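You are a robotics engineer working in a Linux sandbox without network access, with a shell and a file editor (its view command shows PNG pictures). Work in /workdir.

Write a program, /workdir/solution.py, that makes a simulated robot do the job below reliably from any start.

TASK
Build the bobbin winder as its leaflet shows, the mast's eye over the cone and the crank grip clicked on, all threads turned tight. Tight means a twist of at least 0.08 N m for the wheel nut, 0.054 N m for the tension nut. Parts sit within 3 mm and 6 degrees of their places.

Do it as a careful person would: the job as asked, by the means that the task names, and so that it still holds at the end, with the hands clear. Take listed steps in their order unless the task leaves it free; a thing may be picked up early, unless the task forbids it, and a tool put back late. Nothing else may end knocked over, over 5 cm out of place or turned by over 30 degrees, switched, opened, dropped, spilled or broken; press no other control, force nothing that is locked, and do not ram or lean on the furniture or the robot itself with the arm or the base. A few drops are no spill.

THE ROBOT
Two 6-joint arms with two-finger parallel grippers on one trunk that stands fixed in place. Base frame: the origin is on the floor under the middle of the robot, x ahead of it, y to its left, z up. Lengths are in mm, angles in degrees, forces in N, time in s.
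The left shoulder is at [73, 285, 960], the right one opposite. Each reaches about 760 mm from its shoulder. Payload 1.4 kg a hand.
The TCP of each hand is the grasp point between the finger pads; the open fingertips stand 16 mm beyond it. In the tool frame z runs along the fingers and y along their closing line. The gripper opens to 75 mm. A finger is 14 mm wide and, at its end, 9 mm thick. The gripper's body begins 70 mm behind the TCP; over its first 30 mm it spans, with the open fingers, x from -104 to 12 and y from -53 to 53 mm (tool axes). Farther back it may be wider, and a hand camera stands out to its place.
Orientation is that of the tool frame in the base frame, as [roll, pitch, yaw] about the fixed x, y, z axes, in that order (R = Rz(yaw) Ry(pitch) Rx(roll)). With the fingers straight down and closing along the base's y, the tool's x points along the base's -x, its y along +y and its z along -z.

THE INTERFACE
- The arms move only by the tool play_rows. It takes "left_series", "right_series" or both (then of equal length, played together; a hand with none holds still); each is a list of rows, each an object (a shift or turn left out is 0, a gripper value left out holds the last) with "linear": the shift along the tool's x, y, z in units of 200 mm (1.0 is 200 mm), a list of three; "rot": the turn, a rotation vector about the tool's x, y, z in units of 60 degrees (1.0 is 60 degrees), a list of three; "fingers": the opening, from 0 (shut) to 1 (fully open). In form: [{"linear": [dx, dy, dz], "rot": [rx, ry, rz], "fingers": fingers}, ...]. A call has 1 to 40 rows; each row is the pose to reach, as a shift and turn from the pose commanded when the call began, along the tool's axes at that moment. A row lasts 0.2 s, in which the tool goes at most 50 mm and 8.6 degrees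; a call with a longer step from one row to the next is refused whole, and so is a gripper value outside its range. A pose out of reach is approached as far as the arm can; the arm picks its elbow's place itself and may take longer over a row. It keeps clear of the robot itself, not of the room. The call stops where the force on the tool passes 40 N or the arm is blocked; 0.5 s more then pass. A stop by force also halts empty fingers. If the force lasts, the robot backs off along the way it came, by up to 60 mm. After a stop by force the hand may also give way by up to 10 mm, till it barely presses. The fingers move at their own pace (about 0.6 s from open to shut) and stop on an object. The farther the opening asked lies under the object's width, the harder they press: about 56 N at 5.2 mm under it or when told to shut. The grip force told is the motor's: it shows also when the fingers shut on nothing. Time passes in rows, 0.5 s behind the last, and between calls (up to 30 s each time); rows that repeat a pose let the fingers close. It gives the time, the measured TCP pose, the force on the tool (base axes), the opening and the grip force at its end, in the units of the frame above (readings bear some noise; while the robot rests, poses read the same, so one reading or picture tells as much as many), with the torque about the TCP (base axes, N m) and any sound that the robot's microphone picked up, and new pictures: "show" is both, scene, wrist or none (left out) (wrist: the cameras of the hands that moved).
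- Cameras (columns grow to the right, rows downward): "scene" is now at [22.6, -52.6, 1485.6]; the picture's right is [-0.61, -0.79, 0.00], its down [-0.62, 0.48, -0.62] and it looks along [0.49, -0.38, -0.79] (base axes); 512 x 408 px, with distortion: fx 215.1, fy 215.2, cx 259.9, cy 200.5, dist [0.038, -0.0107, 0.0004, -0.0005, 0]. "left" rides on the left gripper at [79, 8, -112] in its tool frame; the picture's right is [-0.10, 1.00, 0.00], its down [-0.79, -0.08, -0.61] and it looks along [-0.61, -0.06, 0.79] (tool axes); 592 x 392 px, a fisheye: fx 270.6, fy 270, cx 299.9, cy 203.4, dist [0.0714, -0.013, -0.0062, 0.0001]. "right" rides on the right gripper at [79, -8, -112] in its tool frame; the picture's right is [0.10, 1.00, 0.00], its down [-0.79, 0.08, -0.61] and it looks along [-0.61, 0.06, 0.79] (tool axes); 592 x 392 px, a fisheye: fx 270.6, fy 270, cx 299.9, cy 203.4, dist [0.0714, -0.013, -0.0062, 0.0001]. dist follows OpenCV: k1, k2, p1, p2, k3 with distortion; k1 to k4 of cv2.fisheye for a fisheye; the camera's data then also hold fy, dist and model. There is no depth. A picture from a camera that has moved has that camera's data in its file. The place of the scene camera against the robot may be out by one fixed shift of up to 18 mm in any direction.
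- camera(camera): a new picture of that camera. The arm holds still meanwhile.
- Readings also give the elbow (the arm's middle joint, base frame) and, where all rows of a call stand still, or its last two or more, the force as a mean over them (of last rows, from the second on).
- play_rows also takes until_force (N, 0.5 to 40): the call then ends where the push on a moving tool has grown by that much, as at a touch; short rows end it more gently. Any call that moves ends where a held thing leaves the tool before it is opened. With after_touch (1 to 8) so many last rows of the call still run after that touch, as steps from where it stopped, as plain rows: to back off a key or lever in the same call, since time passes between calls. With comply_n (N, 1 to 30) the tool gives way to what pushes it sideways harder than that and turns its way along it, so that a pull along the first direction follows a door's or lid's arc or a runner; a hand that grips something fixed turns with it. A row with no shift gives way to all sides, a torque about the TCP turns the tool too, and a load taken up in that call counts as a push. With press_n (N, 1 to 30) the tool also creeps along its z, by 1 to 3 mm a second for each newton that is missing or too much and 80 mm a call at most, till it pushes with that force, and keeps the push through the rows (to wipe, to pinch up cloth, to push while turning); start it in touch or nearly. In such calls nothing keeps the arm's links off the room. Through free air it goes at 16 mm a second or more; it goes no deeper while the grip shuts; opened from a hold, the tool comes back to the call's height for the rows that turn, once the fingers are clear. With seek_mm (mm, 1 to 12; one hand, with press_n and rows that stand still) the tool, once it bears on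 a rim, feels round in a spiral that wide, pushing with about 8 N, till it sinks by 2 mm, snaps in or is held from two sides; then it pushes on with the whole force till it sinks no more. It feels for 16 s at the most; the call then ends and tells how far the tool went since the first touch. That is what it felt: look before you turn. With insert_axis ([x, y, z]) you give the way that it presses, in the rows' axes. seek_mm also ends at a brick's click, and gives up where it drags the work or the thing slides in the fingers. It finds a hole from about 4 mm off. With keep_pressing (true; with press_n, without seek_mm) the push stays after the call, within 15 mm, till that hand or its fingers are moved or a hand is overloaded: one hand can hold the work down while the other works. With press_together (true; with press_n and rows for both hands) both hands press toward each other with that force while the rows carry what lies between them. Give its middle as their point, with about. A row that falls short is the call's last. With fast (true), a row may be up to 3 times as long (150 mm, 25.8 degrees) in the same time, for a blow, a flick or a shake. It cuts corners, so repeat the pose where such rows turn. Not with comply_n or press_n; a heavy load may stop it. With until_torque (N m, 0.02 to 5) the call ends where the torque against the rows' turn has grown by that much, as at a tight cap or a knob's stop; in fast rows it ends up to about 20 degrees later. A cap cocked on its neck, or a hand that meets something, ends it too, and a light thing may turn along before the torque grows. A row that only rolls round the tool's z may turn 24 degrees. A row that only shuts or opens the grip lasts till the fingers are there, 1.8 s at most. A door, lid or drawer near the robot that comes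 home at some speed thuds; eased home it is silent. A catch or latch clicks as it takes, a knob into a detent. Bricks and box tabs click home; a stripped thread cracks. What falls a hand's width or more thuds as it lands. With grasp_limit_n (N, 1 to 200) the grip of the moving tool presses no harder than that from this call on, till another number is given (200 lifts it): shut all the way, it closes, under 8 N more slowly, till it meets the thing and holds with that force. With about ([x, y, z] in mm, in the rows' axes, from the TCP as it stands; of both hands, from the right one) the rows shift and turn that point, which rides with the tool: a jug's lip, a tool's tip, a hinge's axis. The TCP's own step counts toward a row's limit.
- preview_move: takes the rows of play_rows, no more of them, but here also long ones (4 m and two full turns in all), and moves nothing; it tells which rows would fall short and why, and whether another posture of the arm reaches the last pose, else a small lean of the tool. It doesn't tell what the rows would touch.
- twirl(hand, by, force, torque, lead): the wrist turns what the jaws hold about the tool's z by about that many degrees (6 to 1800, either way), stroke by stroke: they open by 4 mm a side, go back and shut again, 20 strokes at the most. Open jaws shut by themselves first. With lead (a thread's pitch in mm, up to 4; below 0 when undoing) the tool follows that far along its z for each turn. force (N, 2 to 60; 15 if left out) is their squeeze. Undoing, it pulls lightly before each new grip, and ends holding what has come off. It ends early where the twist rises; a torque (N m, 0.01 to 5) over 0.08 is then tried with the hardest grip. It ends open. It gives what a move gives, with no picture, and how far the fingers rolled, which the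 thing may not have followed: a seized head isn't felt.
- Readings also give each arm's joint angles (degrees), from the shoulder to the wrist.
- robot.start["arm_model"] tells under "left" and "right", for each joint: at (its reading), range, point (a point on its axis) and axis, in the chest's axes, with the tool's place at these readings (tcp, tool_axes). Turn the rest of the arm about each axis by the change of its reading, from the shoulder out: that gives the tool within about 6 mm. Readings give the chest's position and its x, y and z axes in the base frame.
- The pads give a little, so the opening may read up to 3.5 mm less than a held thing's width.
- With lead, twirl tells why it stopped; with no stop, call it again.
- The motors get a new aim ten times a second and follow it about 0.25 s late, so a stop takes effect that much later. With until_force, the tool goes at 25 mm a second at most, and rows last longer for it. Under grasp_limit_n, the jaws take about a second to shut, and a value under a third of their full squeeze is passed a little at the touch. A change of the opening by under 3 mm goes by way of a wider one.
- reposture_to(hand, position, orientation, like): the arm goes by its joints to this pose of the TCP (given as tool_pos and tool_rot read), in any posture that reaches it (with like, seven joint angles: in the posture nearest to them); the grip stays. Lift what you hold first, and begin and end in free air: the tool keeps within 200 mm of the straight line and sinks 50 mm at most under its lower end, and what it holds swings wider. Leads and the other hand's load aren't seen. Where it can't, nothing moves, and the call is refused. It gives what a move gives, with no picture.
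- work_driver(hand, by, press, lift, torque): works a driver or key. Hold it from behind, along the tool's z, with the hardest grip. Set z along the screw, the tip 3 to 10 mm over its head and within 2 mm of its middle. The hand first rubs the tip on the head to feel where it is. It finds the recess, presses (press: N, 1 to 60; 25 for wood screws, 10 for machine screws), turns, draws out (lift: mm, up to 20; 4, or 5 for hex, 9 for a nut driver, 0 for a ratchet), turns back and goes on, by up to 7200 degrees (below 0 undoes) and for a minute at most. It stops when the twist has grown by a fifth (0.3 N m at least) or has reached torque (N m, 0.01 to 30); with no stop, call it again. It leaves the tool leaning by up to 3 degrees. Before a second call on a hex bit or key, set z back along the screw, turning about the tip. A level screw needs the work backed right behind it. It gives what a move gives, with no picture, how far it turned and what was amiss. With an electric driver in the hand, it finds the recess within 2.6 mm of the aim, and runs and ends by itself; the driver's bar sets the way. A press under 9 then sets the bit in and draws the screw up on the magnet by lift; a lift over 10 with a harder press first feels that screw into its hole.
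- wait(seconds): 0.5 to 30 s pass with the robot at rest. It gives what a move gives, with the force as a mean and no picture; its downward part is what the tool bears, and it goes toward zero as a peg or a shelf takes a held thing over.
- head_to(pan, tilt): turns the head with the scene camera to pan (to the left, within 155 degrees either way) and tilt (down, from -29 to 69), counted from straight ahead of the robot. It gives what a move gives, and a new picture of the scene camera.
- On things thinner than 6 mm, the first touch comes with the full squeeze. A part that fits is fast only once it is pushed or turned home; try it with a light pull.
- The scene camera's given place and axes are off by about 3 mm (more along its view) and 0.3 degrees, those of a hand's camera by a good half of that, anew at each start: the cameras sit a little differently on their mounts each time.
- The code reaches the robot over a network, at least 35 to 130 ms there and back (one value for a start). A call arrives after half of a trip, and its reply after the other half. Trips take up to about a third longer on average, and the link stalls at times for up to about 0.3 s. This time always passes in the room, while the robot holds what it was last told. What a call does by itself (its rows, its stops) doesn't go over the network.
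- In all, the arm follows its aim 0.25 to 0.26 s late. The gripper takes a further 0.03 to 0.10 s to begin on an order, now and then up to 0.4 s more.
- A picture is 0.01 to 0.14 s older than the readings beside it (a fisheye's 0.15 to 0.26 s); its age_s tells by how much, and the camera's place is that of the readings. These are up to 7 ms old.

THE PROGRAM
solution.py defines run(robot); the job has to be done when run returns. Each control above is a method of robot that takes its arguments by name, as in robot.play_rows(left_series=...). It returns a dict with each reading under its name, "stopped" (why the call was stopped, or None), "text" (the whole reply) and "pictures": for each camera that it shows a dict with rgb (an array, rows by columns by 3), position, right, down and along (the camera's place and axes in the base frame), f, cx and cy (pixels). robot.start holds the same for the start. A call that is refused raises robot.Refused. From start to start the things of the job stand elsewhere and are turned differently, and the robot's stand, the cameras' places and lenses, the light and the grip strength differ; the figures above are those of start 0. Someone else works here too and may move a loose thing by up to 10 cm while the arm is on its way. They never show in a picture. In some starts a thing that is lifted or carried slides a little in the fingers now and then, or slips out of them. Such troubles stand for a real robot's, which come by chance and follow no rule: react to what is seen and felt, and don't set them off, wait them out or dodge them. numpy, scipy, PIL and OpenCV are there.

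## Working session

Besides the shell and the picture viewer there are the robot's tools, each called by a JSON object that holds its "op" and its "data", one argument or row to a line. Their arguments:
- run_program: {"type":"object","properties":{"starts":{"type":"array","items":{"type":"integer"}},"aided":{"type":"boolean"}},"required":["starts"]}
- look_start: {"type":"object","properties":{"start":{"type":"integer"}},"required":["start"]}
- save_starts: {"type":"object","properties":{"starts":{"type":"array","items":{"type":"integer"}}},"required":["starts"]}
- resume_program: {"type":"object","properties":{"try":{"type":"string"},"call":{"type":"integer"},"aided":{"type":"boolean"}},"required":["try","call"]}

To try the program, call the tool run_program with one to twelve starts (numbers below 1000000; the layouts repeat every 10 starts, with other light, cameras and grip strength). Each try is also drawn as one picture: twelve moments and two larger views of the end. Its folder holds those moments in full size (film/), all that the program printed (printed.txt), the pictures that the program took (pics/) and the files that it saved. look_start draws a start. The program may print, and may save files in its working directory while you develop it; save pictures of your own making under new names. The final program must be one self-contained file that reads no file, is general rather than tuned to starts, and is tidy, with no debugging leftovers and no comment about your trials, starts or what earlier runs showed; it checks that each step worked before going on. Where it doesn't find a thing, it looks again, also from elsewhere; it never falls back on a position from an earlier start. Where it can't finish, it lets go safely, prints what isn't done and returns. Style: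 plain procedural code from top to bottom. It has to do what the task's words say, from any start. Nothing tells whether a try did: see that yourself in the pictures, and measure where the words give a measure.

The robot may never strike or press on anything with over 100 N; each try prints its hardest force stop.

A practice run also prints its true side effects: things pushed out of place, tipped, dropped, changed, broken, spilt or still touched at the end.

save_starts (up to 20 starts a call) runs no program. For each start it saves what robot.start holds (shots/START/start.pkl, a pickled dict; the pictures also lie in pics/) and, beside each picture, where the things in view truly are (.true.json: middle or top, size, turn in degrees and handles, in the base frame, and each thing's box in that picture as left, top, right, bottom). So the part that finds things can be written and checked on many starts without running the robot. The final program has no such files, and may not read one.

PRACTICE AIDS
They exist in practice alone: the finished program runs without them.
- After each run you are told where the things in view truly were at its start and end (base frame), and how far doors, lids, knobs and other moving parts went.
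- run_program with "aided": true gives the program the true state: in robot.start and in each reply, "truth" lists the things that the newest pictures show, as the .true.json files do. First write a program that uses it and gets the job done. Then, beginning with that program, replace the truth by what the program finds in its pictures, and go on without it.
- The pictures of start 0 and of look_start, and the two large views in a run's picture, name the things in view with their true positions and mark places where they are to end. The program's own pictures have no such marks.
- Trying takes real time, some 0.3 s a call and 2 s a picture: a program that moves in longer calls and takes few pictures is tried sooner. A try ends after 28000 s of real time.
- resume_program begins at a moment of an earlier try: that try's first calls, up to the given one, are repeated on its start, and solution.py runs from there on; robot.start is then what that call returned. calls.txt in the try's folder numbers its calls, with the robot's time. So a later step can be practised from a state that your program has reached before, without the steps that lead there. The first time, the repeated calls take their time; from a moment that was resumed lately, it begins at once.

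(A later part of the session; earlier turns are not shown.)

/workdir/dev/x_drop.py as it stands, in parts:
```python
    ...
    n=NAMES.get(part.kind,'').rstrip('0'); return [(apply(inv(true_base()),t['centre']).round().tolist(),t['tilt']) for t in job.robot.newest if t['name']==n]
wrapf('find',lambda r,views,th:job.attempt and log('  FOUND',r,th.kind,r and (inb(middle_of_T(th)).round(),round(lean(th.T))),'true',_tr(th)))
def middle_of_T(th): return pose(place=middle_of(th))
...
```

{"op": "run_program", "data": {
  "starts": [170,171,172,173,174,175,176,177,178,179,186,187],
  "aided": true
}}

```text
start 170: the program ran to its end; ended at 550 s after 259 calls; force stops 0; side effects: none; picture: runs/037_start170/film.png
truly, at the start (base frame, mm): winder base middle [572.0, -241.0, 772.0], turned -82.0 degrees; thrust washer middle [402.0, -104.0, 755.0], turned -80.0 degrees; drive wheel middle [468.0, -608.0, 753.0], turned 116.0 degrees; winder spindle middle [496.0, -476.0, 758.0], turned 66.0 degrees; rubber tyre middle [407.0, -299.0, 744.0], turned -126.0 degrees; plastic bobbin middle [342.0, -234.0, 746.0], turned -16.0 degrees; tension disc middle [412.0, -163.0, 755.0], turned -80.0 degrees; tension disc middle [422.0, -222.0, 755.0], turned -80.0 degrees; tension spring middle [383.0, -387.0, 748.0], turned 47.0 degrees; cone rod middle [589.0, -444.0, 788.0], turned -81.0 degrees; cone seat middle [356.0, -513.0, 754.0], turned 75.0 degrees; winding cone middle [280.0, -401.0, 788.0], turned 39.0 degrees; thread mast middle [524.0, -548.0, 748.0], turned 77.0 degrees; wheel nut middle [424.0, -436.0, 745.0], turned 25.0 degrees; crank grip middle [459.0, -349.0, 757.0], turned 119.0 degrees; tension nut middle [296.0, -256.0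, 745.0], turned -93.0 degrees
truly, at the end (base frame, mm): winder base middle [572.0, -241.0, 772.0], turned -82.0 degrees; thrust washer middle [580.0, -292.0, 763.0], turned -90.0 degrees; drive wheel middle [579.0, -292.0, 778.0], turned -140.0 degrees; winder spindle middle [440.0, -398.0, 758.0], turned 65.0 degrees; rubber tyre middle [407.0, -299.0, 744.0], turned -126.0 degrees; plastic bobbin middle [342.0, -234.0, 746.0], turned -16.0 degrees; tension disc middle [412.0, -163.0, 755.0], turned -80.0 degrees; tension disc middle [422.0, -222.0, 755.0], turned -80.0 degrees; tension spring middle [383.0, -387.0, 748.0], turned 47.0 degrees; cone seat middle [356.0, -513.0, 754.0], turned 75.0 degrees; winding cone middle [280.0, -401.0, 788.0], turned 39.0 degrees; thread mast middle [524.0, -548.0, 748.0], turned 77.0 degrees; wheel nut middle [579.0, -292.0, 797.0], turned -74.0 degrees; crank grip middle [558.0, -268.0, 792.0], turned 87.0 degrees; tension nut middle [296.0, -256.0, 745.0], turned -93.0 degrees; rod block middle [593.0, -468.0, 751.0], turned -81.0 degrees
tion.py", line 2779, in g
    r=f(*a,**k)
  File "solution.py", line 1970, in find_again
    if find(views, thing, fallen_poses(views, thing) if fallen else ()):
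       ~~~~^^^^^^^^^^^^^^^^^^^^^^^^^^^^^^^^^^^^^^^^^^^^^^^^^^^^^^^^^^^^
  File "solution.py", line 2780, in g
    if after: after(r,*a,**k)
              ~~~~~^^^^^^^^^^
TypeError: <lambda>() takes 3 positional arguments but 4 were given

start 171: the program ran to its end; ended at 608 s after 283 calls; force stops 0; side effects: none; picture: runs/037_start171/film.png
truly, at the start (base frame, mm): winder base middle [465.0, 166.0, 772.0], turned -33.0 degrees; thrust washer middle [266.0, 175.0, 755.0], turned -42.0 degrees; drive wheel middle [453.0, -85.0, 753.0], turned 125.0 degrees; winder spindle middle [250.0, 81.0, 758.0], turned 180.0 degrees; rubber tyre middle [396.0, 36.0, 744.0], turned -114.0 degrees; plastic bobbin middle [206.0, 208.0, 746.0], turned 58.0 degrees; tension disc middle [311.0, 135.0, 755.0], turned -42.0 degrees; tension disc middle [355.0, 94.0, 755.0], turned -42.0 degrees; tension spring middle [320.0, -62.0, 748.0], turned -120.0 degrees; cone rod middle [642.0, -20.0, 788.0], turned -44.0 degrees; cone seat middle [618.0, -129.0, 754.0], turned 120.0 degrees; winding cone middle [496.0, -254.0, 788.0], turned 149.0 degrees; thread mast middle [513.0, -150.0, 765.0], turned 40.0 degrees; wheel nut middle [368.0, -47.0, 745.0], turned 169.0 degrees; crank grip middle [211.0, 11.0, 757.0], turned -85.0 degrees; tension nut middle [292.0, -10.0, 745.0], turned 162.0 degrees
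truly, at the end (base frame, mm): winder base middle [465.0, 166.0, 772.0], turned -33.0 degrees; drive wheel middle [508.0, 137.0, 778.0], turned -119.0 degrees; winder spindle middle [167.0, 112.0, 758.0], turned -180.0 degrees; rubber tyre middle [396.0, 36.0, 744.0], turned -114.0 degrees; plastic bobbin middle [206.0, 208.0, 746.0], turned 58.0 degrees; tension disc middle [311.0, 135.0, 755.0], turned -42.0 degrees; tension disc middle [355.0, 94.0, 755.0], turned -42.0 degrees; tension spring middle [320.0, -62.0, 748.0], turned -120.0 degrees; cone rod middle [642.0, -20.0, 788.0], turned -44.0 degrees; cone seat middle [618.0, -129.0, 754.0], turned 120.0 degrees; winding cone middle [496.0, -254.0, 788.0], turned 149.0 degrees; thread mast middle [505.0, -50.0, 748.0], turned 17.0 degrees; wheel nut middle [508.0, 137.0, 797.0], turned 57.0 degrees; crank grip middle [480.0, 153.0, 792.0], turned 6.0 degrees; tension nut middle [292.0, -10.0, 745.0], turned 162.0 degrees; disc board middle [311.0, 135.0, 746.0], turned -42.0 degrees
tion.py", line 2779, in g
    r=f(*a,**k)
  File "solution.py", line 1970, in find_again
    if find(views, thing, fallen_poses(views, thing) if fallen else ()):
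       ~~~~^^^^^^^^^^^^^^^^^^^^^^^^^^^^^^^^^^^^^^^^^^^^^^^^^^^^^^^^^^^^
  File "solution.py", line 2780, in g
    if after: after(r,*a,**k)
              ~~~~~^^^^^^^^^^
TypeError: <lambda>() takes 3 positional arguments but 4 were given

start 172: the program ran to its end; ended at 1491 s after 748 calls; force stops 0; side effects: none; picture: runs/037_start172/film.png
truly, at the start (base frame, mm): winder base middle [544.0, 168.0, 772.0], turned 141.0 degrees; thrust washer middle [368.0, 122.0, 755.0], turned -43.0 degrees; drive wheel middle [632.0, -73.0, 753.0], turned -133.0 degrees; winder spindle middle [456.0, -102.0, 758.0], turned -34.0 degrees; rubber tyre middle [388.0, -8.0, 744.0], turned -118.0 degrees; plastic bobbin middle [293.0, 42.0, 746.0], turned 127.0 degrees; tension disc middle [411.0, 81.0, 755.0], turned -43.0 degrees; tension disc middle [455.0, 39.0, 755.0], turned -43.0 degrees; tension spring middle [475.0, 104.0, 748.0], turned 170.0 degrees; cone rod middle [690.0, 64.0, 788.0], turned -41.0 degrees; cone seat middle [540.0, -34.0, 754.0], turned 119.0 degrees; winding cone middle [526.0, -196.0, 788.0], turned 33.0 degrees; thread mast middle [692.0, -200.0, 748.0], turned 101.0 degrees; wheel nut middle [445.0, -36.0, 745.0], turned -64.0 degrees; crank grip middle [335.0, 221.0, 757.0], turned 14.0 degrees; tension nut middle [658.0, -183.0, 745.0], turned -73.0 degrees
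truly, at the end (base frame, mm): winder base middle [544.0, 168.0, 772.0], turned 141.0 degrees; drive wheel middle [504.0, 202.0, 778.0], turned -41.0 degrees; winder spindle middle [460.0, 237.0, 779.0], turned -28.0 degrees; rubber tyre middle [461.0, 237.0, 769.0], turned -112.0 degrees; plastic bobbin middle [460.0, 237.0, 788.0], turned 143.0 degrees; tension disc middle [579.0, 173.0, 780.0], turned -29.0 degrees; tension disc middle [580.0, 172.0, 775.0], turned -19.0 degrees; tension spring middle [579.0, 173.0, 790.0], turned -174.0 degrees; cone seat middle [621.0, 113.0, 774.0], turned 146.0 degrees; winding cone middle [622.0, 113.0, 812.0], turned 68.0 degrees; thread mast middle [592.0, 115.0, 824.0], turned 141.0 degrees; wheel nut middle [504.0, 201.0, 797.0], turned 176.0 degrees; crank grip middle [483.0, 178.0, 792.0], turned 70.0 degrees; tension nut middle [579.0, 172.0, 803.0], turned 139.0 degrees; ring saddle middle [205.0, 325.0, 757.0], turned -45.0 degrees; ring saddle middle [269.0, 262.0, 757.0], turned -45.0 degrees

start 173: the program ran to its end; ended at 819 s after 417 calls; force stops 0; side effects: none; picture: runs/037_start173/film.png
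truly, at the start (base frame, mm): winder base middle [487.0, -197.0, 772.0], turned -90.0 degrees; thrust washer middle [340.0, -14.0, 755.0], turned -81.0 degrees; drive wheel middle [343.0, -314.0, 753.0], turned -98.0 degrees; winder spindle middle [208.0, -16.0, 758.0], turned 98.0 degrees; rubber tyre middle [215.0, -149.0, 744.0], turned 131.0 degrees; plastic bobbin middle [262.0, -315.0, 746.0], turned 50.0 degrees; tension disc middle [349.0, -73.0, 755.0], turned -81.0 degrees; tension disc middle [358.0, -133.0, 755.0], turned -81.0 degrees; tension spring middle [247.0, -240.0, 748.0], turned 157.0 degrees; cone rod middle [490.0, -403.0, 788.0], turned -89.0 degrees; cone seat middle [313.0, -211.0, 754.0], turned 174.0 degrees; winding cone middle [288.0, -473.0, 788.0], turned 137.0 degrees; thread mast middle [428.0, -465.0, 748.0], turned -136.0 degrees; wheel nut middle [352.0, 73.0, 745.0], turned -74.0 degrees; crank grip middle [474.0, -4.0, 757.0], turned 34.0 degrees; tension nut middle [213.0, -345.0, 745.0], turned 145.0 degrees
truly, at the end (base frame, mm): winder base middle [487.0, -197.0, 772.0], turned -90.0 degrees; drive wheel middle [486.0, -249.0, 778.0], turned -98.0 degrees; winder spindle middle [486.0, -306.0, 779.0], turned -12.0 degrees; rubber tyre middle [486.0, -306.0, 769.0], turned 13.0 degrees; plastic bobbin middle [487.0, -305.0, 788.0], turned 61.0 degrees; tension disc middle [462.0, -172.0, 780.0], turned -100.0 degrees; tension spring middle [247.0, -240.0, 748.0], turned 157.0 degrees; cone rod middle [490.0, -403.0, 788.0], turned -89.0 degrees; cone seat middle [313.0, -211.0, 754.0], turned 174.0 degrees; winding cone middle [288.0, -473.0, 788.0], turned 137.0 degrees; thread mast middle [428.0, -465.0, 748.0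], turned -136.0 degrees; wheel nut middle [486.0, -249.0, 797.0], turned 82.0 degrees; crank grip middle [455.0, -245.0, 792.0], turned -20.0 degrees; tension nut middle [213.0, -345.0, 745.0], turned 145.0 degrees; disc board middle [349.0, -74.0, 746.0], turned -81.0 degrees; rivet post middle [240.0, 250.0, 752.0], turned -90.0 degrees
tion.py", line 2779, in g
    r=f(*a,**k)
  File "solution.py", line 1970, in find_again
    if find(views, thing, fallen_poses(views, thing) if fallen else ()):
       ~~~~^^^^^^^^^^^^^^^^^^^^^^^^^^^^^^^^^^^^^^^^^^^^^^^^^^^^^^^^^^^^
  File "solution.py", line 2780, in g
    if after: after(r,*a,**k)
              ~~~~~^^^^^^^^^^
TypeError: <lambda>() takes 3 positional arguments but 4 were given

start 174: the program ran to its end; ended at 1560 s after 761 calls; force stops 0; side effects: none; picture: runs/037_start174/film.png
truly, at the start (base frame, mm): winder base middle [552.0, 203.0, 772.0], turned -48.0 degrees; thrust washer middle [338.0, 206.0, 755.0], turned -45.0 degrees; drive wheel middle [575.0, -41.0, 753.0], turned 77.0 degrees; winder spindle middle [356.0, 59.0, 758.0], turned -127.0 degrees; rubber tyre middle [393.0, 295.0, 744.0], turned -150.0 degrees; plastic bobbin middle [313.0, 82.0, 746.0], turned 162.0 degrees; tension disc middle [380.0, 163.0, 755.0], turned -45.0 degrees; tension disc middle [423.0, 121.0, 755.0], turned -45.0 degrees; tension spring middle [551.0, -161.0, 748.0], turned -141.0 degrees; cone rod middle [681.0, 81.0, 788.0], turned -39.0 degrees; cone seat middle [497.0, 51.0, 754.0], turned 132.0 degrees; winding cone middle [619.0, -138.0, 788.0], turned 131.0 degrees; thread mast middle [664.0, -70.0, 749.0], turned 81.0 degrees; wheel nut middle [258.0, 188.0, 745.0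], turned 70.0 degrees; crank grip middle [430.0, 194.0, 757.0], turned -174.0 degrees; tension nut middle [663.0, 16.0, 745.0], turned -163.0 degrees
truly, at the end (base frame, mm): winder base middle [552.0, 202.0, 772.0], turned -48.0 degrees; drive wheel middle [586.0, 164.0, 778.0], turned 179.0 degrees; winder spindle middle [624.0, 123.0, 779.0], turned -116.0 degrees; rubber tyre middle [624.0, 123.0, 769.0], turned 168.0 degrees; plastic bobbin middle [624.0, 123.0, 788.0], turned -162.0 degrees; tension disc middle [517.0, 204.0, 775.0], turned -27.0 degrees; tension disc middle [516.0, 205.0, 780.0], turned -37.0 degrees; tension spring middle [517.0, 205.0, 790.0], turned -101.0 degrees; cone seat middle [485.0, 270.0, 774.0], turned 160.0 degrees; winding cone middle [484.0, 270.0, 812.0], turned 170.0 degrees; thread mast middle [515.0, 264.0, 825.0], turned -51.0 degrees; wheel nut middle [587.0, 164.0, 797.0], turned -8.0 degrees; crank grip middle [587.0, 196.0, 792.0], turned -118.0 degrees; tension nut middle [516.0, 204.0, 803.0], turned 44.0 degrees; ring saddle middle [233.0, 368.0, 757.0], turned -45.0 degrees; dome nut middle [208.0, 287.0, 746.0], turned -45.0 degrees

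start 175: the program ran to its end; ended at 228 s after 110 calls; force stops 0; side effects: none; picture: runs/037_start175/film.png
truly, at the start (base frame, mm): winder base middle [486.0, 178.0, 772.0], turned -45.0 degrees; thrust washer middle [280.0, 213.0, 755.0], turned -74.0 degrees; drive wheel middle [529.0, -59.0, 753.0], turned -41.0 degrees; winder spindle middle [549.0, 242.0, 758.0], turned -138.0 degrees; rubber tyre middle [686.0, -59.0, 744.0], turned -55.0 degrees; plastic bobbin middle [629.0, -114.0, 746.0], turned 37.0 degrees; tension disc middle [297.0, 156.0, 755.0], turned -74.0 degrees; tension disc middle [314.0, 98.0, 755.0], turned -74.0 degrees; tension spring middle [470.0, 10.0, 748.0], turned -104.0 degrees; cone rod middle [652.0, 85.0, 788.0], turned -30.0 degrees; cone seat middle [257.0, 35.0, 754.0], turned 23.0 degrees; winding cone middle [518.0, -224.0, 788.0], turned -180.0 degrees; thread mast middle [716.0, 6.0, 759.0], turned -5.0 degrees; wheel nut middle [377.0, 33.0, 745.0], turned 78.0 degrees; crank grip middle [333.0, -16.0, 757.0], turned -59.0 degrees; tension nut middle [506.0, 44.0, 745.0], turned -64.0 degrees
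truly, at the end (base frame, mm): winder base middle [486.0, 178.0, 772.0], turned -45.0 degrees; thrust washer middle [523.0, 142.0, 763.0], turned -26.0 degrees; drive wheel middle [443.0, -106.0, 753.0], turned -30.0 degrees; winder spindle middle [549.0, 242.0, 758.0], turned -138.0 degrees; rubber tyre middle [686.0, -59.0, 744.0], turned -55.0 degrees; plastic bobbin middle [629.0, -114.0, 746.0], turned 37.0 degrees; tension disc middle [297.0, 156.0, 755.0], turned -74.0 degrees; tension disc middle [314.0, 98.0, 755.0], turned -74.0 degrees; tension spring middle [470.0, 10.0, 748.0], turned -104.0 degrees; cone rod middle [652.0, 85.0, 788.0], turned -30.0 degrees; cone seat middle [257.0, 35.0, 754.0], turned 23.0 degrees; winding cone middle [518.0, -224.0, 788.0], turned -180.0 degrees; thread mast middle [716.0, 6.0, 759.0], turned -5.0 degrees; wheel nut middle [377.0, 33.0, 745.0], turned 78.0 degrees; crank grip middle [333.0, -16.0, 757.0], turned -59.0 degrees; tension nut middle [506.0, 44.0, 745.0], turned -64.0 degrees
tion.py", line 2779, in g
    r=f(*a,**k)
  File "solution.py", line 1970, in find_again
    if find(views, thing, fallen_poses(views, thing) if fallen else ()):
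       ~~~~^^^^^^^^^^^^^^^^^^^^^^^^^^^^^^^^^^^^^^^^^^^^^^^^^^^^^^^^^^^^
  File "solution.py", line 2780, in g
    if after: after(r,*a,**k)
              ~~~~~^^^^^^^^^^
TypeError: <lambda>() takes 3 positional arguments but 4 were given

start 176: the program ran to its end; ended at 1854 s after 854 calls; force stops 0; side effects: none; picture: runs/037_start176/film.png
truly, at the start (base frame, mm): winder base middle [432.0, 217.0, 772.0], turned -50.0 degrees; thrust washer middle [252.0, 123.0, 755.0], turned -81.0 degrees; drive wheel middle [531.0, -44.0, 753.0], turned 117.0 degrees; winder spindle middle [371.0, -124.0, 758.0], turned -7.0 degrees; rubber tyre middle [249.0, 266.0, 744.0], turned -25.0 degrees; plastic bobbin middle [344.0, -71.0, 746.0], turned 146.0 degrees; tension disc middle [262.0, 64.0, 755.0], turned -81.0 degrees; tension disc middle [271.0, 5.0, 755.0], turned -81.0 degrees; tension spring middle [433.0, -165.0, 748.0], turned 29.0 degrees; cone rod middle [584.0, 90.0, 788.0], turned -46.0 degrees; cone seat middle [701.0, -28.0, 754.0], turned -160.0 degrees; winding cone middle [534.0, -212.0, 788.0], turned 8.0 degrees; thread mast middle [680.0, -105.0, 750.0], turned -49.0 degrees; wheel nut middle [438.0, 75.0, 745.0], turned -21.0 degrees; crank grip middle [366.0, 145.0, 757.0], turned 0.0 degrees; tension nut middle [411.0, -38.0, 745.0], turned -139.0 degrees
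truly, at the end (base frame, mm): winder base middle [432.0, 217.0, 772.0], turned -50.0 degrees; drive wheel middle [466.0, 177.0, 778.0], turned -148.0 degrees; winder spindle middle [502.0, 135.0, 779.0], turned -4.0 degrees; rubber tyre middle [501.0, 135.0, 769.0], turned -1.0 degrees; plastic bobbin middle [502.0, 135.0, 788.0], turned 166.0 degrees; tension disc middle [397.0, 220.0, 780.0], turned -20.0 degrees; tension disc middle [397.0, 220.0, 775.0], turned -29.0 degrees; tension spring middle [398.0, 220.0, 790.0], turned 63.0 degrees; cone seat middle [366.0, 285.0, 774.0], turned -90.0 degrees; winding cone middle [367.0, 282.0, 812.0], turned 94.0 degrees; thread mast middle [395.0, 278.0, 824.0], turned -50.0 degrees; wheel nut middle [465.0, 177.0, 797.0], turned -93.0 degrees; crank grip middle [449.0, 204.0, 792.0], turned -24.0 degrees; tension nut middle [397.0, 220.0, 803.0], turned 43.0 degrees; strap ring middle [202.0, 336.0, 755.0], turned -45.0 degrees; ring saddle middle [163.0, 297.0, 757.0], turned -45.0 degrees
Trying the mast again: the mast can't be brought to its place in this grasp
Trying the mast again: the mast can't be brought to its place in this grasp
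Trying the mast again: the mast can't be brought to its place in this grasp
Trying the mast again: the mast can't be brought to its place in this grasp

start 177: the program ran to its end; ended at 1508 s after 737 calls; force stops 0; side effects: none; picture: runs/037_start177/film.png
truly, at the start (base frame, mm): winder base middle [522.0, -210.0, 772.0], turned 72.0 degrees; thrust washer middle [390.0, -170.0, 755.0], turned -90.0 degrees; drive wheel middle [421.0, -620.0, 753.0], turned -175.0 degrees; winder spindle middle [270.0, -196.0, 758.0], turned 98.0 degrees; rubber tyre middle [356.0, -527.0, 744.0], turned -84.0 degrees; plastic bobbin middle [364.0, -92.0, 746.0], turned 90.0 degrees; tension disc middle [390.0, -230.0, 755.0], turned -90.0 degrees; tension disc middle [390.0, -290.0, 755.0], turned -90.0 degrees; tension spring middle [507.0, -611.0, 748.0], turned 75.0 degrees; cone rod middle [577.0, -500.0, 788.0], turned -94.0 degrees; cone seat middle [365.0, -367.0, 754.0], turned -65.0 degrees; winding cone middle [504.0, -404.0, 788.0], turned -48.0 degrees; thread mast middle [366.0, -508.0, 748.0], turned -156.0 degrees; wheel nut middle [318.0, -102.0, 745.0], turned -124.0 degrees; crank grip middle [329.0, -197.0, 757.0], turned 177.0 degrees; tension nut middle [440.0, -412.0, 745.0], turned 163.0 degrees
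truly, at the end (base frame, mm): winder base middle [522.0, -210.0, 772.0], turned 72.0 degrees; drive wheel middle [538.0, -161.0, 778.0], turned -98.0 degrees; winder spindle middle [555.0, -107.0, 779.0], turned 93.0 degrees; rubber tyre middle [555.0, -107.0, 769.0], turned -40.0 degrees; plastic bobbin middle [555.0, -106.0, 788.0], turned 97.0 degrees; tension disc middle [538.0, -241.0, 780.0], turned -68.0 degrees; cone seat middle [497.0, -301.0, 774.0], turned -41.0 degrees; winding cone middle [497.0, -300.0, 812.0], turned -25.0 degrees; thread mast middle [488.0, -273.0, 825.0], turned 71.0 degrees; wheel nut middle [538.0, -160.0, 797.0], turned 77.0 degrees; crank grip middle [506.0, -156.0, 792.0], turned 163.0 degrees; tension nut middle [538.0, -241.0, 803.0], turned -13.0 degrees; disc board middle [390.0, -230.0, 746.0], turned -90.0 degrees; stiffener strip middle [435.0, 325.0, 754.0], turned -90.0 degrees; rivet post middle [290.0, 100.0, 752.0], turned -90.0 degrees; dome nut middle [350.0, 100.0, 746.0], turned -90.0 degrees

start 178: the program ran to its end; ended at 1659 s after 810 calls; force stops 0; side effects: none; picture: runs/037_start178/film.png
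truly, at the start (base frame, mm): winder base middle [523.0, 51.0, 772.0], turned -35.0 degrees; thrust washer middle [325.0, 85.0, 755.0], turned -45.0 degrees; drive wheel middle [540.0, -182.0, 753.0], turned -48.0 degrees; winder spindle middle [264.0, 121.0, 758.0], turned 173.0 degrees; rubber tyre middle [302.0, -31.0, 744.0], turned 124.0 degrees; plastic bobbin middle [523.0, -289.0, 746.0], turned -155.0 degrees; tension disc middle [368.0, 42.0, 755.0], turned -45.0 degrees; tension disc middle [410.0, 0.0, 755.0], turned -45.0 degrees; tension spring middle [347.0, -106.0, 748.0], turned -52.0 degrees; cone rod middle [696.0, -54.0, 788.0], turned -59.0 degrees; cone seat middle [426.0, 216.0, 754.0], turned 157.0 degrees; winding cone middle [583.0, -265.0, 788.0], turned -67.0 degrees; thread mast middle [655.0, -100.0, 764.0], turned 22.0 degrees; wheel nut middle [393.0, -123.0, 745.0], turned -121.0 degrees; crank grip middle [472.0, -73.0, 757.0], turned 88.0 degrees; tension nut middle [291.0, 176.0, 745.0], turned 112.0 degrees
truly, at the end (base frame, mm): winder base middle [523.0, 51.0, 772.0], turned -35.0 degrees; drive wheel middle [565.0, 21.0, 778.0], turned -66.0 degrees; winder spindle middle [611.0, -11.0, 779.0], turned -156.0 degrees; rubber tyre middle [611.0, -11.0, 769.0], turned 146.0 degrees; plastic bobbin middle [611.0, -11.0, 788.0], turned -124.0 degrees; tension disc middle [489.0, 45.0, 780.0], turned -24.0 degrees; cone seat middle [442.0, 103.0, 774.0], turned 148.0 degrees; winding cone middle [442.0, 101.0, 812.0], turned -20.0 degrees; thread mast middle [472.0, 101.0, 824.0], turned -35.0 degrees; wheel nut middle [566.0, 21.0, 797.0], turned 87.0 degrees; crank grip middle [536.0, 8.0, 792.0], turned 99.0 degrees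; tension nut middle [488.0, 45.0, 803.0], turned -60.0 degrees; strap ring middle [209.0, 329.0, 755.0], turned -45.0 degrees; ring saddle middle [170.0, 290.0, 757.0], turned -45.0 degrees; strap ring middle [272.0, 265.0, 755.0], turned -45.0 degrees; leather washer middle [244.0, 364.0, 755.0], turned -45.0 degrees

start 179: the program ran to its end; ended at 1980 s after 930 calls; force stops 0; side effects: none; picture: runs/037_start179/film.png
truly, at the start (base frame, mm): winder base middle [563.0, 168.0, 772.0], turned 135.0 degrees; thrust washer middle [337.0, 119.0, 755.0], turned -36.0 degrees; drive wheel middle [642.0, -180.0, 753.0], turned -144.0 degrees; winder spindle middle [519.0, 50.0, 758.0], turned -122.0 degrees; rubber tyre middle [389.0, 216.0, 744.0], turned -160.0 degrees; plastic bobbin middle [544.0, -93.0, 746.0], turned -173.0 degrees; tension disc middle [385.0, 83.0, 755.0], turned -36.0 degrees; tension disc middle [434.0, 48.0, 755.0], turned -36.0 degrees; cone rod middle [663.0, 25.0, 789.0], turned -50.0 degrees; cone seat middle [487.0, -10.0, 754.0], turned 117.0 degrees; winding cone middle [489.0, -120.0, 788.0], turned 81.0 degrees; thread mast middle [734.0, -23.0, 765.0], turned 39.0 degrees; wheel nut middle [424.0, 150.0, 745.0], turned -14.0 degrees; crank grip middle [274.0, 219.0, 757.0], turned -55.0 degrees; tension nut middle [325.0, 12.0, 745.0], turned -144.0 degrees; ring saddle middle [233.0, 297.0, 757.0], turned -45.0 degrees
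truly, at the end (base frame, mm): winder base middle [563.0, 168.0, 772.0], turned 135.0 degrees; drive wheel middle [526.0, 205.0, 778.0], turned -42.0 degrees; winder spindle middle [487.0, 244.0, 779.0], turned -140.0 degrees; rubber tyre middle [486.0, 244.0, 769.0], turned 170.0 degrees; plastic bobbin middle [486.0, 244.0, 788.0], turned -117.0 degrees; tension disc middle [599.0, 168.0, 775.0], turned -14.0 degrees; tension disc middle [598.0, 168.0, 780.0], turned -15.0 degrees; tension spring middle [598.0, 168.0, 790.0], turned -92.0 degrees; cone seat middle [634.0, 104.0, 774.0], turned 148.0 degrees; winding cone middle [633.0, 104.0, 812.0], turned 111.0 degrees; thread mast middle [604.0, 109.0, 824.0], turned 135.0 degrees; wheel nut middle [527.0, 204.0, 797.0], turned -157.0 degrees; crank grip middle [505.0, 181.0, 792.0], turned 46.0 degrees; tension nut middle [599.0, 168.0, 803.0], turned 31.0 degrees; ring saddle middle [233.0, 297.0, 757.0], turned -45.0 degrees; strap ring middle [272.0, 336.0, 755.0], turned -45.0 degrees
Trying the rod again: the rod didn't go on
Trying the rod again: the rod didn't go on
Trying the mast again: no free way for the right arm
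Trying the mast again: the mast can't be brought to its place in this grasp

start 186: the program ran to its end; ended at 1689 s after 796 calls; force stops 0; side effects: none; picture: runs/037_start186/film.png
truly, at the start (base frame, mm): winder base middle [432.0, 217.0, 772.0], turned -50.0 degrees; thrust washer middle [252.0, 123.0, 755.0], turned -80.0 degrees; drive wheel middle [531.0, -44.0, 753.0], turned 117.0 degrees; winder spindle middle [371.0, -124.0, 758.0], turned -7.0 degrees; rubber tyre middle [249.0, 266.0, 744.0], turned -25.0 degrees; plastic bobbin middle [344.0, -71.0, 746.0], turned 146.0 degrees; tension disc middle [262.0, 64.0, 755.0], turned -80.0 degrees; tension disc middle [271.0, 5.0, 755.0], turned -80.0 degrees; tension spring middle [433.0, -165.0, 748.0], turned 29.0 degrees; cone rod middle [584.0, 90.0, 788.0], turned -46.0 degrees; cone seat middle [701.0, -28.0, 754.0], turned -160.0 degrees; winding cone middle [534.0, -212.0, 788.0], turned 8.0 degrees; thread mast middle [680.0, -105.0, 750.0], turned -49.0 degrees; wheel nut middle [438.0, 75.0, 745.0], turned -21.0 degrees; crank grip middle [366.0, 145.0, 757.0], turned 0.0 degrees; tension nut middle [411.0, -38.0, 745.0], turned -139.0 degrees
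truly, at the end (base frame, mm): winder base middle [432.0, 217.0, 772.0], turned -50.0 degrees; drive wheel middle [465.0, 177.0, 778.0], turned -146.0 degrees; winder spindle middle [502.0, 135.0, 779.0], turned 0.0 degrees; rubber tyre middle [502.0, 135.0, 769.0], turned 9.0 degrees; plastic bobbin middle [502.0, 135.0, 788.0], turned -179.0 degrees; tension disc middle [397.0, 219.0, 775.0], turned -30.0 degrees; tension disc middle [397.0, 220.0, 780.0], turned -39.0 degrees; tension spring middle [397.0, 219.0, 790.0], turned 63.0 degrees; cone seat middle [367.0, 286.0, 774.0], turned -171.0 degrees; winding cone middle [366.0, 286.0, 812.0], turned 93.0 degrees; thread mast middle [396.0, 279.0, 824.0], turned -50.0 degrees; wheel nut middle [465.0, 177.0, 797.0], turned -93.0 degrees; crank grip middle [448.0, 204.0, 792.0], turned -26.0 degrees; tension nut middle [396.0, 219.0, 803.0], turned 44.0 degrees; strap ring middle [202.0, 336.0, 755.0], turned -45.0 degrees; ring saddle middle [163.0, 297.0, 757.0], turned -45.0 degrees

start 187: the program ran to its end; ended at 1562 s after 743 calls; force stops 0; side effects: none; picture: runs/037_start187/film.png
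truly, at the start (base frame, mm): winder base middle [522.0, -210.0, 772.0], turned 72.0 degrees; thrust washer middle [390.0, -170.0, 755.0], turned -90.0 degrees; drive wheel middle [421.0, -620.0, 753.0], turned -175.0 degrees; winder spindle middle [270.0, -196.0, 758.0], turned 98.0 degrees; rubber tyre middle [356.0, -527.0, 744.0], turned -84.0 degrees; plastic bobbin middle [364.0, -92.0, 746.0], turned 90.0 degrees; tension disc middle [390.0, -230.0, 755.0], turned -90.0 degrees; tension disc middle [390.0, -290.0, 755.0], turned -90.0 degrees; tension spring middle [507.0, -611.0, 748.0], turned 75.0 degrees; cone rod middle [577.0, -500.0, 788.0], turned -94.0 degrees; cone seat middle [365.0, -367.0, 754.0], turned -65.0 degrees; winding cone middle [504.0, -404.0, 788.0], turned -48.0 degrees; thread mast middle [366.0, -508.0, 748.0], turned -156.0 degrees; wheel nut middle [318.0, -102.0, 745.0], turned -124.0 degrees; crank grip middle [329.0, -197.0, 757.0], turned 177.0 degrees; tension nut middle [440.0, -412.0, 745.0], turned 163.0 degrees
truly, at the end (base frame, mm): winder base middle [522.0, -210.0, 772.0], turned 72.0 degrees; drive wheel middle [538.0, -160.0, 778.0], turned -97.0 degrees; winder spindle middle [555.0, -107.0, 779.0], turned 87.0 degrees; rubber tyre middle [555.0, -107.0, 769.0], turned -33.0 degrees; plastic bobbin middle [554.0, -107.0, 788.0], turned 75.0 degrees; tension disc middle [537.0, -241.0, 780.0], turned -77.0 degrees; cone seat middle [498.0, -301.0, 774.0], turned -64.0 degrees; winding cone middle [496.0, -300.0, 812.0], turned -25.0 degrees; thread mast middle [489.0, -273.0, 824.0], turned 72.0 degrees; wheel nut middle [538.0, -160.0, 797.0], turned 68.0 degrees; crank grip middle [506.0, -156.0, 792.0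], turned 161.0 degrees; tension nut middle [538.0, -241.0, 803.0], turned -2.0 degrees; disc board middle [390.0, -230.0, 746.0], turned -90.0 degrees; stiffener strip middle [435.0, 325.0, 754.0], turned -90.0 degrees; rivet post middle [290.0, 100.0, 752.0], turned -90.0 degrees; dome nut middle [350.0, 100.0, 746.0], turned -90.0 degrees
```

```bash
cd /workdir; sed -i "s/wrapf('find',lambda r,views,th:/wrapf('find',lambda r,views,th,*a:/" dev/aid.py dev/x_drop.py; grep -c "th,\*a" dev/aid.py dev/x_drop.py; awk '/STEP seat/{p=1} p' runs/037_start176/log.txt | grep -v "in?\|takeover" | cut -c1-170 | head -120
```

```text
dev/aid.py:1
dev/x_drop.py:1
[554 1210] STEP seat 0
[566 1225]  inspect mast True [-3.8  0.2  1.2 92. ]
[566 1225]  detour mast 999
[566 1225]  DRAG seat right 1 [-80.   0.   0.] lean 55 from [703. -34. 740.] spot [ 0.  0. 28.]
[578 1259]  pick seat left tilt 46 at [-2.  6. 26.]
[581 1262]   see seat pick 0.78 0.81 [-0.2  0.  -2. ]
[584 1268]   see seat pick 0.34 0.72 [ 1.6 -0.2 -0.6]
[587 1271]  picked w 20.6 sc 0.57 slip [ 0.2  0.3  0.  -0.1  0.2 -0.7] err [-2.5  1.5  0.5  0. ]
[587 1271]  work yaw 160.0 stroke 0.0 tilt 45
[590 1277]    rod top [-0.2 -0.3 -0.3] true [-0.3 -1.2 -0.5  0. ]
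[590 1277]   near [-2.1 -0.3 34.2] true [-2.2 -1.8 34.3  1. ] slip [ 0.2  0.2 -0.7] sc 0.58 0.74
[592 1280]   near [0.6 0.4 3.4] true [ 0.7 -1.5  3.3  1. ] slip [-0.   0.2 -0.6] sc 0.66 0.78
[594 1284]   touch [-0.6 -0.7  0.6] true [ 0.  -2.3  0.3  1. ] slip [-0.   0.2 -0.6] sc 0.64 0.81
[595 1293]   rub [-0.  0.] 2.0 [0.1 1.  0.6]
[596 1302]   rub [-0.1 -0.6] 2.7 [-1.2 -0.7  0.7]
[596 1302]   withdraw
[603 1309]    rod top [-0.2 -0.3 -0.3] true [-0.3 -1.2 -0.5  0. ]
[603 1309]   near [-0.1 -0.2 33.7] true [ 0.7 -1.5 33.3  1. ] slip [ 0.2  0.2 -0.8] sc 0.59 0.75
[606 1316]   touch [ 2.4 -0.1  0.3] true [ 2.8 -2.   0.3  1. ] slip [ 0.1  0.2 -0.6] sc 0.67 0.8
[607 1325]   rub [-0.5  0.1] 2.2 [0.7 0.7 0.3]
[608 1334]   rub [-0.9 -0.4] 2.9 [-5.3 -6.4 -5.2]
[616 1348]   push 4 [ -0.7  -0.9 -70.4]
[617 1348]   touch [ -0.2   0.5 -70.9] true [ -0.3  -1.2 -71.    1. ] slip [ 0.   0.2 -0.6] sc 0.66 0.72
[617 1348]   lowered True
[621 1352]  seated True 1 seen [-0.2  0.2 -0. ] true [-0.3 -1.2  0.   0. ]
[621 1352] RESULT seat True cpu 141
[621 1352] CHECKPOINT seat
[621 1352] STEP cone 0
[626 1363]  pick cone right tilt 60 at [-6.  4. 76.]
[629 1368]   see cone pick 0.76 0.77 [-2.1  2.1  2.9]
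[631 1372]   see cone pick 0.53 0.81 [2.2 0.5 1.6]
[635 1378]  picked w 28.6 sc 0.61 slip [-0.7  0.1  0.  -0.3 -0.4  0.3] err [ 0.4  2.7 -2.   1. ]
[635 1378]  work yaw 180.0 stroke 0.0 tilt 60
[638 1386]   near [ 1.3 -0.4 15. ] true [ 4.3 -5.1 16.5  0. ] slip [-0.8 -0.3  0.5] sc 0.62 0.0
[640 1389]   touch [  0.8  -0.7 -16.4] true [  3.5  -4.4 -15.5   1. ] slip [-0.4 -0.4  0.4] sc 0.59 0.97
[642 1392]   touch [ -1.2  -0.9 -36.8] true [  2.   -3.1 -35.5   1. ] slip [-0.1 -0.6  0.4] sc 0.59 0.88
[644 1394]   touch [ -1.    2.2 -49.1] true [  1.8  -0.3 -47.5   1. ] slip [-0.6 -0.3  0.6] sc 0.55 0.78
[646 1396]   touch [ -0.5   0.8 -65.4] true [  2.8  -3.8 -63.5   1. ] slip [-0.5 -0.1  0.6] sc 0.54 0.62
[648 1398]   touch [ -1.4   0.4 -67.9] true [  2.   -3.1 -66.5   1. ] slip [ 0.1 -0.6  0.3] sc 0.53 0.75
[650 1400]   touch [  1.7  -0.8 -64.4] true [  5.   -4.3 -62.5   1. ] slip [ 0.1 -0.6  0.2] sc 0.57 0.79
[652 1403]   touch [  1.5  -1.1 -64.6] true [  5.   -4.3 -63.5   1. ] slip [-0.4 -0.3  0.5] sc 0.56 0.76
[654 1405]   touch [  1.    0.9 -64. ] true [  4.1  -2.2 -62.5   1. ] slip [ 0.1 -0.5  0.2] sc 0.5 0.79
[656 1407]   touch [  0.2   0.3 -67.8] true [  3.4  -3.  -66.5   1. ] slip [-0.4 -0.2  0.6] sc 0.56 0.79
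[656 1407]   cone lowered True
[660 1411]  seated True 1 seen [ 1.6 -1.   0.2] true [ 3.4 -3.   0.5  0. ]
[660 1411] RESULT cone True cpu 152
[660 1411] CHECKPOINT cone
[660 1411] STEP mast 0
[660 1411]  turning [ 0. 37. 30. 31.]
[669 1432]  inspect mast True [ 0.6  1.8  0.  92. ]
[669 1432]  DRAG mast right 29 [-75.  27.   0.] lean 55 from [ 642. -187.  746.] spot [-55. -39. 155.]
[685 1465]  inspect mast True [ 0.3  4.1 -0.6 92. ]
[685 1465]  detour mast 45
[685 1465]  pick mast right tilt 41 at [ 2. -6. 74.]
[688 1483]   see mast pick 0.6 0.87 [1.5 2.  2.1]
[692 1492]   see mast pick 0.62 0.84 [ 0.3  0.7 -0.6]
[698 1502]  picked w 2.1 sc 0.5 slip [-0.2  0.3  0.4 -0.6  0.3  1.3] err [ 1.5  1.4 -0.8 92. ]
[706 1520]  laid mast [338. -57. 746.] err [ 2.4  3.   0.9 92. ]
[717 1540]  inspect mast True [ 1.1  1.4  0.8 92. ]
[717 1540]  pick mast left tilt -32 at [ 4. -7. 62.]
[720 1549]   see mast pick 0.69 0.93 [-1.4  1.1  1.5]
[723 1555]   see mast pick 0.77 0.92 [-0.3 -0.2 -1. ]
[728 1563]  picked w 2.1 sc 0.76 slip [-0.   0.3 -0.9 -0.3 -0.  -0.2] err [ 2.   2.5  1.  92. ]
[728 1563] PRINT Trying the mast again: the mast can't be brought to its place in this grasp
[731 1569] STEP mast 1
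[731 1569] PRINT Trying the mast again: the mast can't be brought to its place in this grasp
[739 1588]  laid mast [412.  88. 746.] err [ 3.1 -1.8  0.9 92. ]
[742 1594] STEP mast 2
[751 1609]  inspect mast True [-0.3  0.  -0.5 92. ]
[751 1609]  pick mast left tilt -32 at [ 4. -7. 62.]
[754 1628]   see mast pick 0.71 0.92 [-0.8  0.4  1.2]
[757 1634]   see mast pick 0.53 0.93 [-0.7 -0.6  1.1]
[762 1642]  picked w 1.9 sc 0.82 slip [-0.5 -0.3 -2.7  0.3 -0.8 -1.2] err [ 0.4  0.1  0.4 93. ]
[762 1642] PRINT Trying the mast again: the mast can't be brought to its place in this grasp
[765 1650] STEP mast 3
[765 1650] PRINT Trying the mast again: the mast can't be brought to its place in this grasp
[773 1668]  laid mast [338. -85. 746.] err [ 6.7  0.7  0.9 92. ]
[776 1672] STEP mast 4
[785 1689]  inspect mast True [ 5.2  1.2  2.3 92. ]
[785 1689]  detour mast 28
[785 1689]  pick mast right tilt -1 at [ 5. -8. 77.]
[790 1726]   see mast pick 0.72 0.9 [ 0.9 -2.9  0.4]
[792 1730]   see mast pick 0.73 0.82 [-0.5  0.5  0.6]
[797 1738]  picked w 2.3 sc 0.74 slip [-0.6  0.1  0.8 -0.2 -0.8 -0.3] err [ 3.   2.8  0.5 92. ]
[805 1755]  laid mast [357. -83. 746.] err [ 3.3  3.3  0.9 92. ]
[814 1768]  inspect mast True [ 2.5  3.3 -1.6 92. ]
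[814 1768]  pick mast right tilt -22 at [ 4. -7. 82.]
[817 1775]   see mast pick 0.66 0.89 [-0.1  1.   1.4]
[820 1781]   see mast pick 0.73 0.89 [-0.3  0.6  1.7]
[825 1789]  picked w 2.2 sc 0.87 slip [-0.7  0.1  1.4  0.2 -0.9 -0.8] err [ 3.2  3.6 -4.4 92. ]
[825 1789]  work yaw -0.0 stroke 0.0 tilt 71
[829 1802]   watch True 327
[831 1802]    side foot 0.65 176 arm 0.48 103 base 0.79 corr [ 0.9  0.3 -0.1 -0.3  0.3  0. ] yaw 1 1 true (-2.0, 1)
[831 1802]   near [-0.8  1.  16.5] true [-0.9  2.2 16.4  1. ] slip [-0.1 -0.5 -0.7] sc 0.77 0.79
[834 1807]    side foot 0.54 170 arm 0.38 102 base 0.76 corr [ 1.1  0.5 -0.1 -0.4  0.4  0.1] yaw -1 0 true (-3.0, 0)
[834 1807]   near [ 0.6 -0.1  4. ] true [0.2 0.8 3.  0. ] slip [-0.4 -0.2 -0.6] sc 0.76 0.76
[837 1813]    side foot 0.44 173 arm 0.39 102 base 0.76 corr [ 1.1  0.5 -0.1 -0.4  0.4  0.1] yaw 0 0 true (-2.0, 1)
[837 1813]   touch [ 0.9 -0.3  1. ] true [0.9 0.6 0.2 1. ] slip [-0.4 -0.  -0.6] sc 0.79 0.76
[838 1825]   rub [-0.3  0.1] 2.0 [  1.8  -5.3 -12.9]
[841 1830]   push 4 [  0.2  -3.  -23.7]
[843 1830]    side foot 0.49 132 arm 0.34 101 base 0.72 corr [ 1.   0.4 -0.1 -0.3  0.3  0.2] yaw -2 1 true (0.0, 2)
[843 1830]   touch [ -0.6  -2.  -24.2] true [  3.   -3.5 -24.    2. ] slip [-0.3  0.2 -0.4] sc 0.76 0.72
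[843 1830]   lowered True
[852 1848]  seated True 2 seen [ 0.2  0.1 -0. ] true [0.4 0.1 0.2 2. ]
[852 1848]  eye True 0.47
[852 1848] RESULT mast True cpu 263
[852 1848] CHECKPOINT mast
[854 1854] END cpu 262.69
```

```bash
cd /workdir; python dev/t14.py 037_start176 "cone seat" | tail -40; cat dev/t14.py
```

```text
0 [701.0, -28.0, 754.0] 0 -160 [46.0, 46.0, 28.0]
571 [627.0, -30.0, 754.0] 0 -159 [46.0, 46.0, 28.0]
586 [626.0, -30.0, 791.0] 0 -158 [46.0, 46.0, 28.0]
589 [364.0, 287.0, 879.0] 1 -94 [46.0, 46.0, 28.0]
591 [366.0, 285.0, 848.0] 1 -93 [46.0, 46.0, 28.0]
596 [364.0, 285.0, 845.0] 1 -93 [46.0, 46.0, 28.0]
598 [364.0, 285.0, 854.0] 1 -93 [46.0, 46.0, 28.0]
599 [364.0, 285.0, 863.0] 1 -93 [46.0, 46.0, 28.0]
600 [364.0, 285.0, 870.0] 1 -93 [46.0, 46.0, 28.0]
601 [365.0, 286.0, 879.0] 1 -93 [46.0, 46.0, 28.0]
604 [365.0, 285.0, 849.0] 2 -93 [46.0, 46.0, 28.0]
605 [367.0, 283.0, 845.0] 1 -93 [46.0, 46.0, 28.0]
608 [357.0, 285.0, 839.0] 3 -93 [46.0, 46.0, 28.0]
609 [364.0, 286.0, 830.0] 2 -93 [46.0, 46.0, 28.0]
610 [365.0, 286.0, 822.0] 1 -93 [46.0, 46.0, 28.0]
611 [366.0, 285.0, 813.0] 1 -93 [46.0, 46.0, 28.0]
612 [365.0, 286.0, 802.0] 1 -93 [46.0, 46.0, 28.0]
613 [366.0, 285.0, 793.0] 1 -93 [46.0, 46.0, 28.0]
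614 [365.0, 285.0, 785.0] 1 -93 [46.0, 46.0, 28.0]
615 [366.0, 285.0, 776.0] 1 -93 [46.0, 46.0, 28.0]
exec(open('/workdir/dev/common.py').read())
run,L=load(sys.argv[1]); name=sys.argv[2]; last=None
for e in L:
    if e[0]=='call':
        for t in e[4].get('truth',[]):
            if t['name']==name:
                k=(tuple(np.round(t['centre'])),round(t['tilt']),round(t['yaw']))
                if last is None or norm(np.subtract(k[0],last[0]))>3.5 or abs(k[1]-last[1])>5: print(e[1],[float(x) for x in k[0]],k[1],k[2],t['size']); last=k
```

```bash
cd /workdir; for d in runs/03[3-7]_start*; do awk -v d=$d '/STEP/{s=$4} /seated/{ if(s=="cone") c=c" | "$0; if(s=="seat") t=$0} /work yaw/{if(s=="cone") w=$NF} /pick cone/{h=$5} END{ if(c!="") {sub(/.*true/,"",t); print substr(d,6), h, w, "seat", t, c}}' $d/log.txt; done | sed 's/\[[0-9]* [0-9]*\]  seated//g' | cut -c1-200
```

```text
033_start120 right 25 seat  [-0.7 -0.7  0.   0. ]  |  True 1 seen [-0.2  1.2  0.4] true [-0.7 -0.7  0.5  0. ]
033_start122 left 55 seat  [ 0.5 -0.7  0.   0. ]  |  True 1 seen [-1.5 -1.2  0.4] true [-0.2 -1.3  0.5  0. ]
033_start124 left 60 seat  [-0.3 -0.7  0.   0. ]  |  True 1 seen [ 0.3 -0.   0.4] true [-0.3 -0.7  0.5  0. ]
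033_start125 right 55 seat  [0.2 2.2 0.  0. ]  |  True 1 seen [-0.1  1.  -0. ] true [0.2 0.8 0.5 0. ]
033_start126 right 55 seat  [ 0.4 -0.4 -0.   0. ]  |  True 1 seen [-0.   0.9  0.2] true [ 0.4 -0.4  0.5  0. ]
033_start129 left 45 seat  [-0.5  0.1  0.   0. ]  |  True 1 seen [-1.3  0.2 -0.1] true [0.2 0.8 0.5 0. ]
034_start130 right 25 seat  [-0.9 -1.7 -0.   0. ]  |  True 1 seen [ 0.4 -0.9 -0.1] true [ 1.  -3.   0.5  0. ]
034_start132 left 56 seat  [ 0.5 -0.7  0.   0. ]  |  True 1 seen [-1.4 -1.   0.4] true [-0.2 -1.3  0.5  0. ]
034_start134 left 60 seat  [-0.3 -0.7  0.   0. ]  |  True 2 seen [-0.1  1.9  0.2] true [-1.1  1.4  0.5  0. ]
034_start136 right 55 seat  [ 0.4 -0.4  0.   0. ]  |  True 1 seen [0.2 0.4 0.4] true [ 1.1 -1.1  0.5  0. ]
034_start139 left 45 seat  [-0.5  0.1  0.   0. ]  |  True 1 seen [0.3 0.9 0.2] true [1.  1.5 0.5 0. ]
034_start146 right 55 seat  [ 0.4 -0.4  0.   0. ]  |  True 1 seen [-0.5  0.1  0.6] true [-0.3 -1.2  0.5  0. ]
035_start150 right 25 seat  [-0.7 -0.7  0.   0. ]  |  True 1 seen [-0.7  0.5  0.3] true [-0.7 -0.7  0.5  0. ]
035_start151 right 45 seat  [-1.2 -0.8  0.   0. ]  |  True 1 seen [-0.1  0.7  0.2] true [-0.4 -0.2  0.5  0. ]
035_start152 left 55 seat  [ 0.5 -0.7  0.   0. ]  |  True 1 seen [-1.3 -0.1  0.4] true [-0.9 -0.6  0.5  0. ]
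035_start153 right 40 seat  [-1.  1.  0.  0.]  |  True 1 seen [-0.9  0.9  0.3] true [-1.   1.   0.5  0. ]
035_start154 left 20 seat  [-0.3 -0.7  0.   0. ]  |  False 3 seen [1.7 1.8 0.1] true [1.  0.8 0.5 0. ] |  True 1 seen [ 0.7 -0.1  0.2] true [ 0.5 -1.4  0.5  0. ]
035_start155 right 55 seat  [-0.5  1.5  0.   0. ]  |  True 1 seen [0.1 0.7 0.3] true [0.2 0.8 0.5 0. ]
035_start156 right 55 seat  [-1.4 -4.1  0.   0. ]  |  True 1 seen [-0.2 -0.2  0.5] true [ 1.3 -2.5  0.5  0. ]
035_start157 right 20 seat  [0.7 0.7 0.  0. ]  |  True 1 seen [ 0.5 -1.1  0.2] true [0.7 0.7 0.5 0. ]
035_start158 right 30 seat  [1.  1.5 0.  0. ]  |  True 1 seen [-0.2  0.7  0.3] true [-0.6  0.3  0.5  0. ]
035_start159 left 45 seat  [-1.2 -0.7  0.   0. ]  |  True 1 seen [-1.3 -1.3  0.6] true [-1.9 -1.4  0.5  0. ]
036_start163 left -59 seat  [-1. -0.  0.  0.]  |  True 1 seen [-0.6  1.1  0.3] true [ 0.  -1.   0.5  0. ]
036_start164 left 20 seat  [0.4 0.  0.  0. ]  |  False 3 seen [2.3 0.2 0.3] true [ 1.9 -1.3  0.5  0. ] |  True 1 seen [ 1.2  1.  -0. ] true [0.4 0.  0.5 0. ]
037_start172 left 55 seat  [ 0.5 -0.7  0.   0. ]  |  True 1 seen [-0.2 -0.6  0.5] true [-0.2 -1.3  0.5  0. ]
037_start174 left 20 seat  [-1. -0.  0.  0.]  |  False 3 seen [1.7 2.5 0.2] true [1.  2.2 0.5 0. ] |  True 1 seen [0.6 1.1 0. ] true [-1.  -0.   0.5  0. ]
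037_start176 right 60 seat  [-0.3 -1.2  0.   0. ]  |  True 1 seen [ 1.6 -1.   0.2] true [ 3.4 -3.   0.5  0. ]
037_start177 right 20 seat  [0.7 0.7 0.  0. ]  |  True 1 seen [ 1.6 -0.1  0.1] true [1.7 1.  0.5 0. ]
037_start178 right 30 seat  [-0.4  1.7  0.   0. ]  |  True 1 seen [-0.1 -0.7  0.2] true [-0.  -0.5  0.5  0. ]
037_start179 left 45 seat  [-0.5  0.1  0.   0. ]  |  True 1 seen [-0.7  0.3  0.3] true [0.2 0.8 0.5 0. ]
037_start186 right 60 seat  [ 0.4 -0.4  0.   0. ]  |  True 1 seen [-0.9  0.2  0.3] true [-0.3 -1.2  0.5  0. ]
037_start187 right 20 seat  [ 1.  -0.3  0.   0. ]  |  True 1 seen [ 1.3  0.1 -0.1] true [1.4 1.9 0.5 0. ]
```

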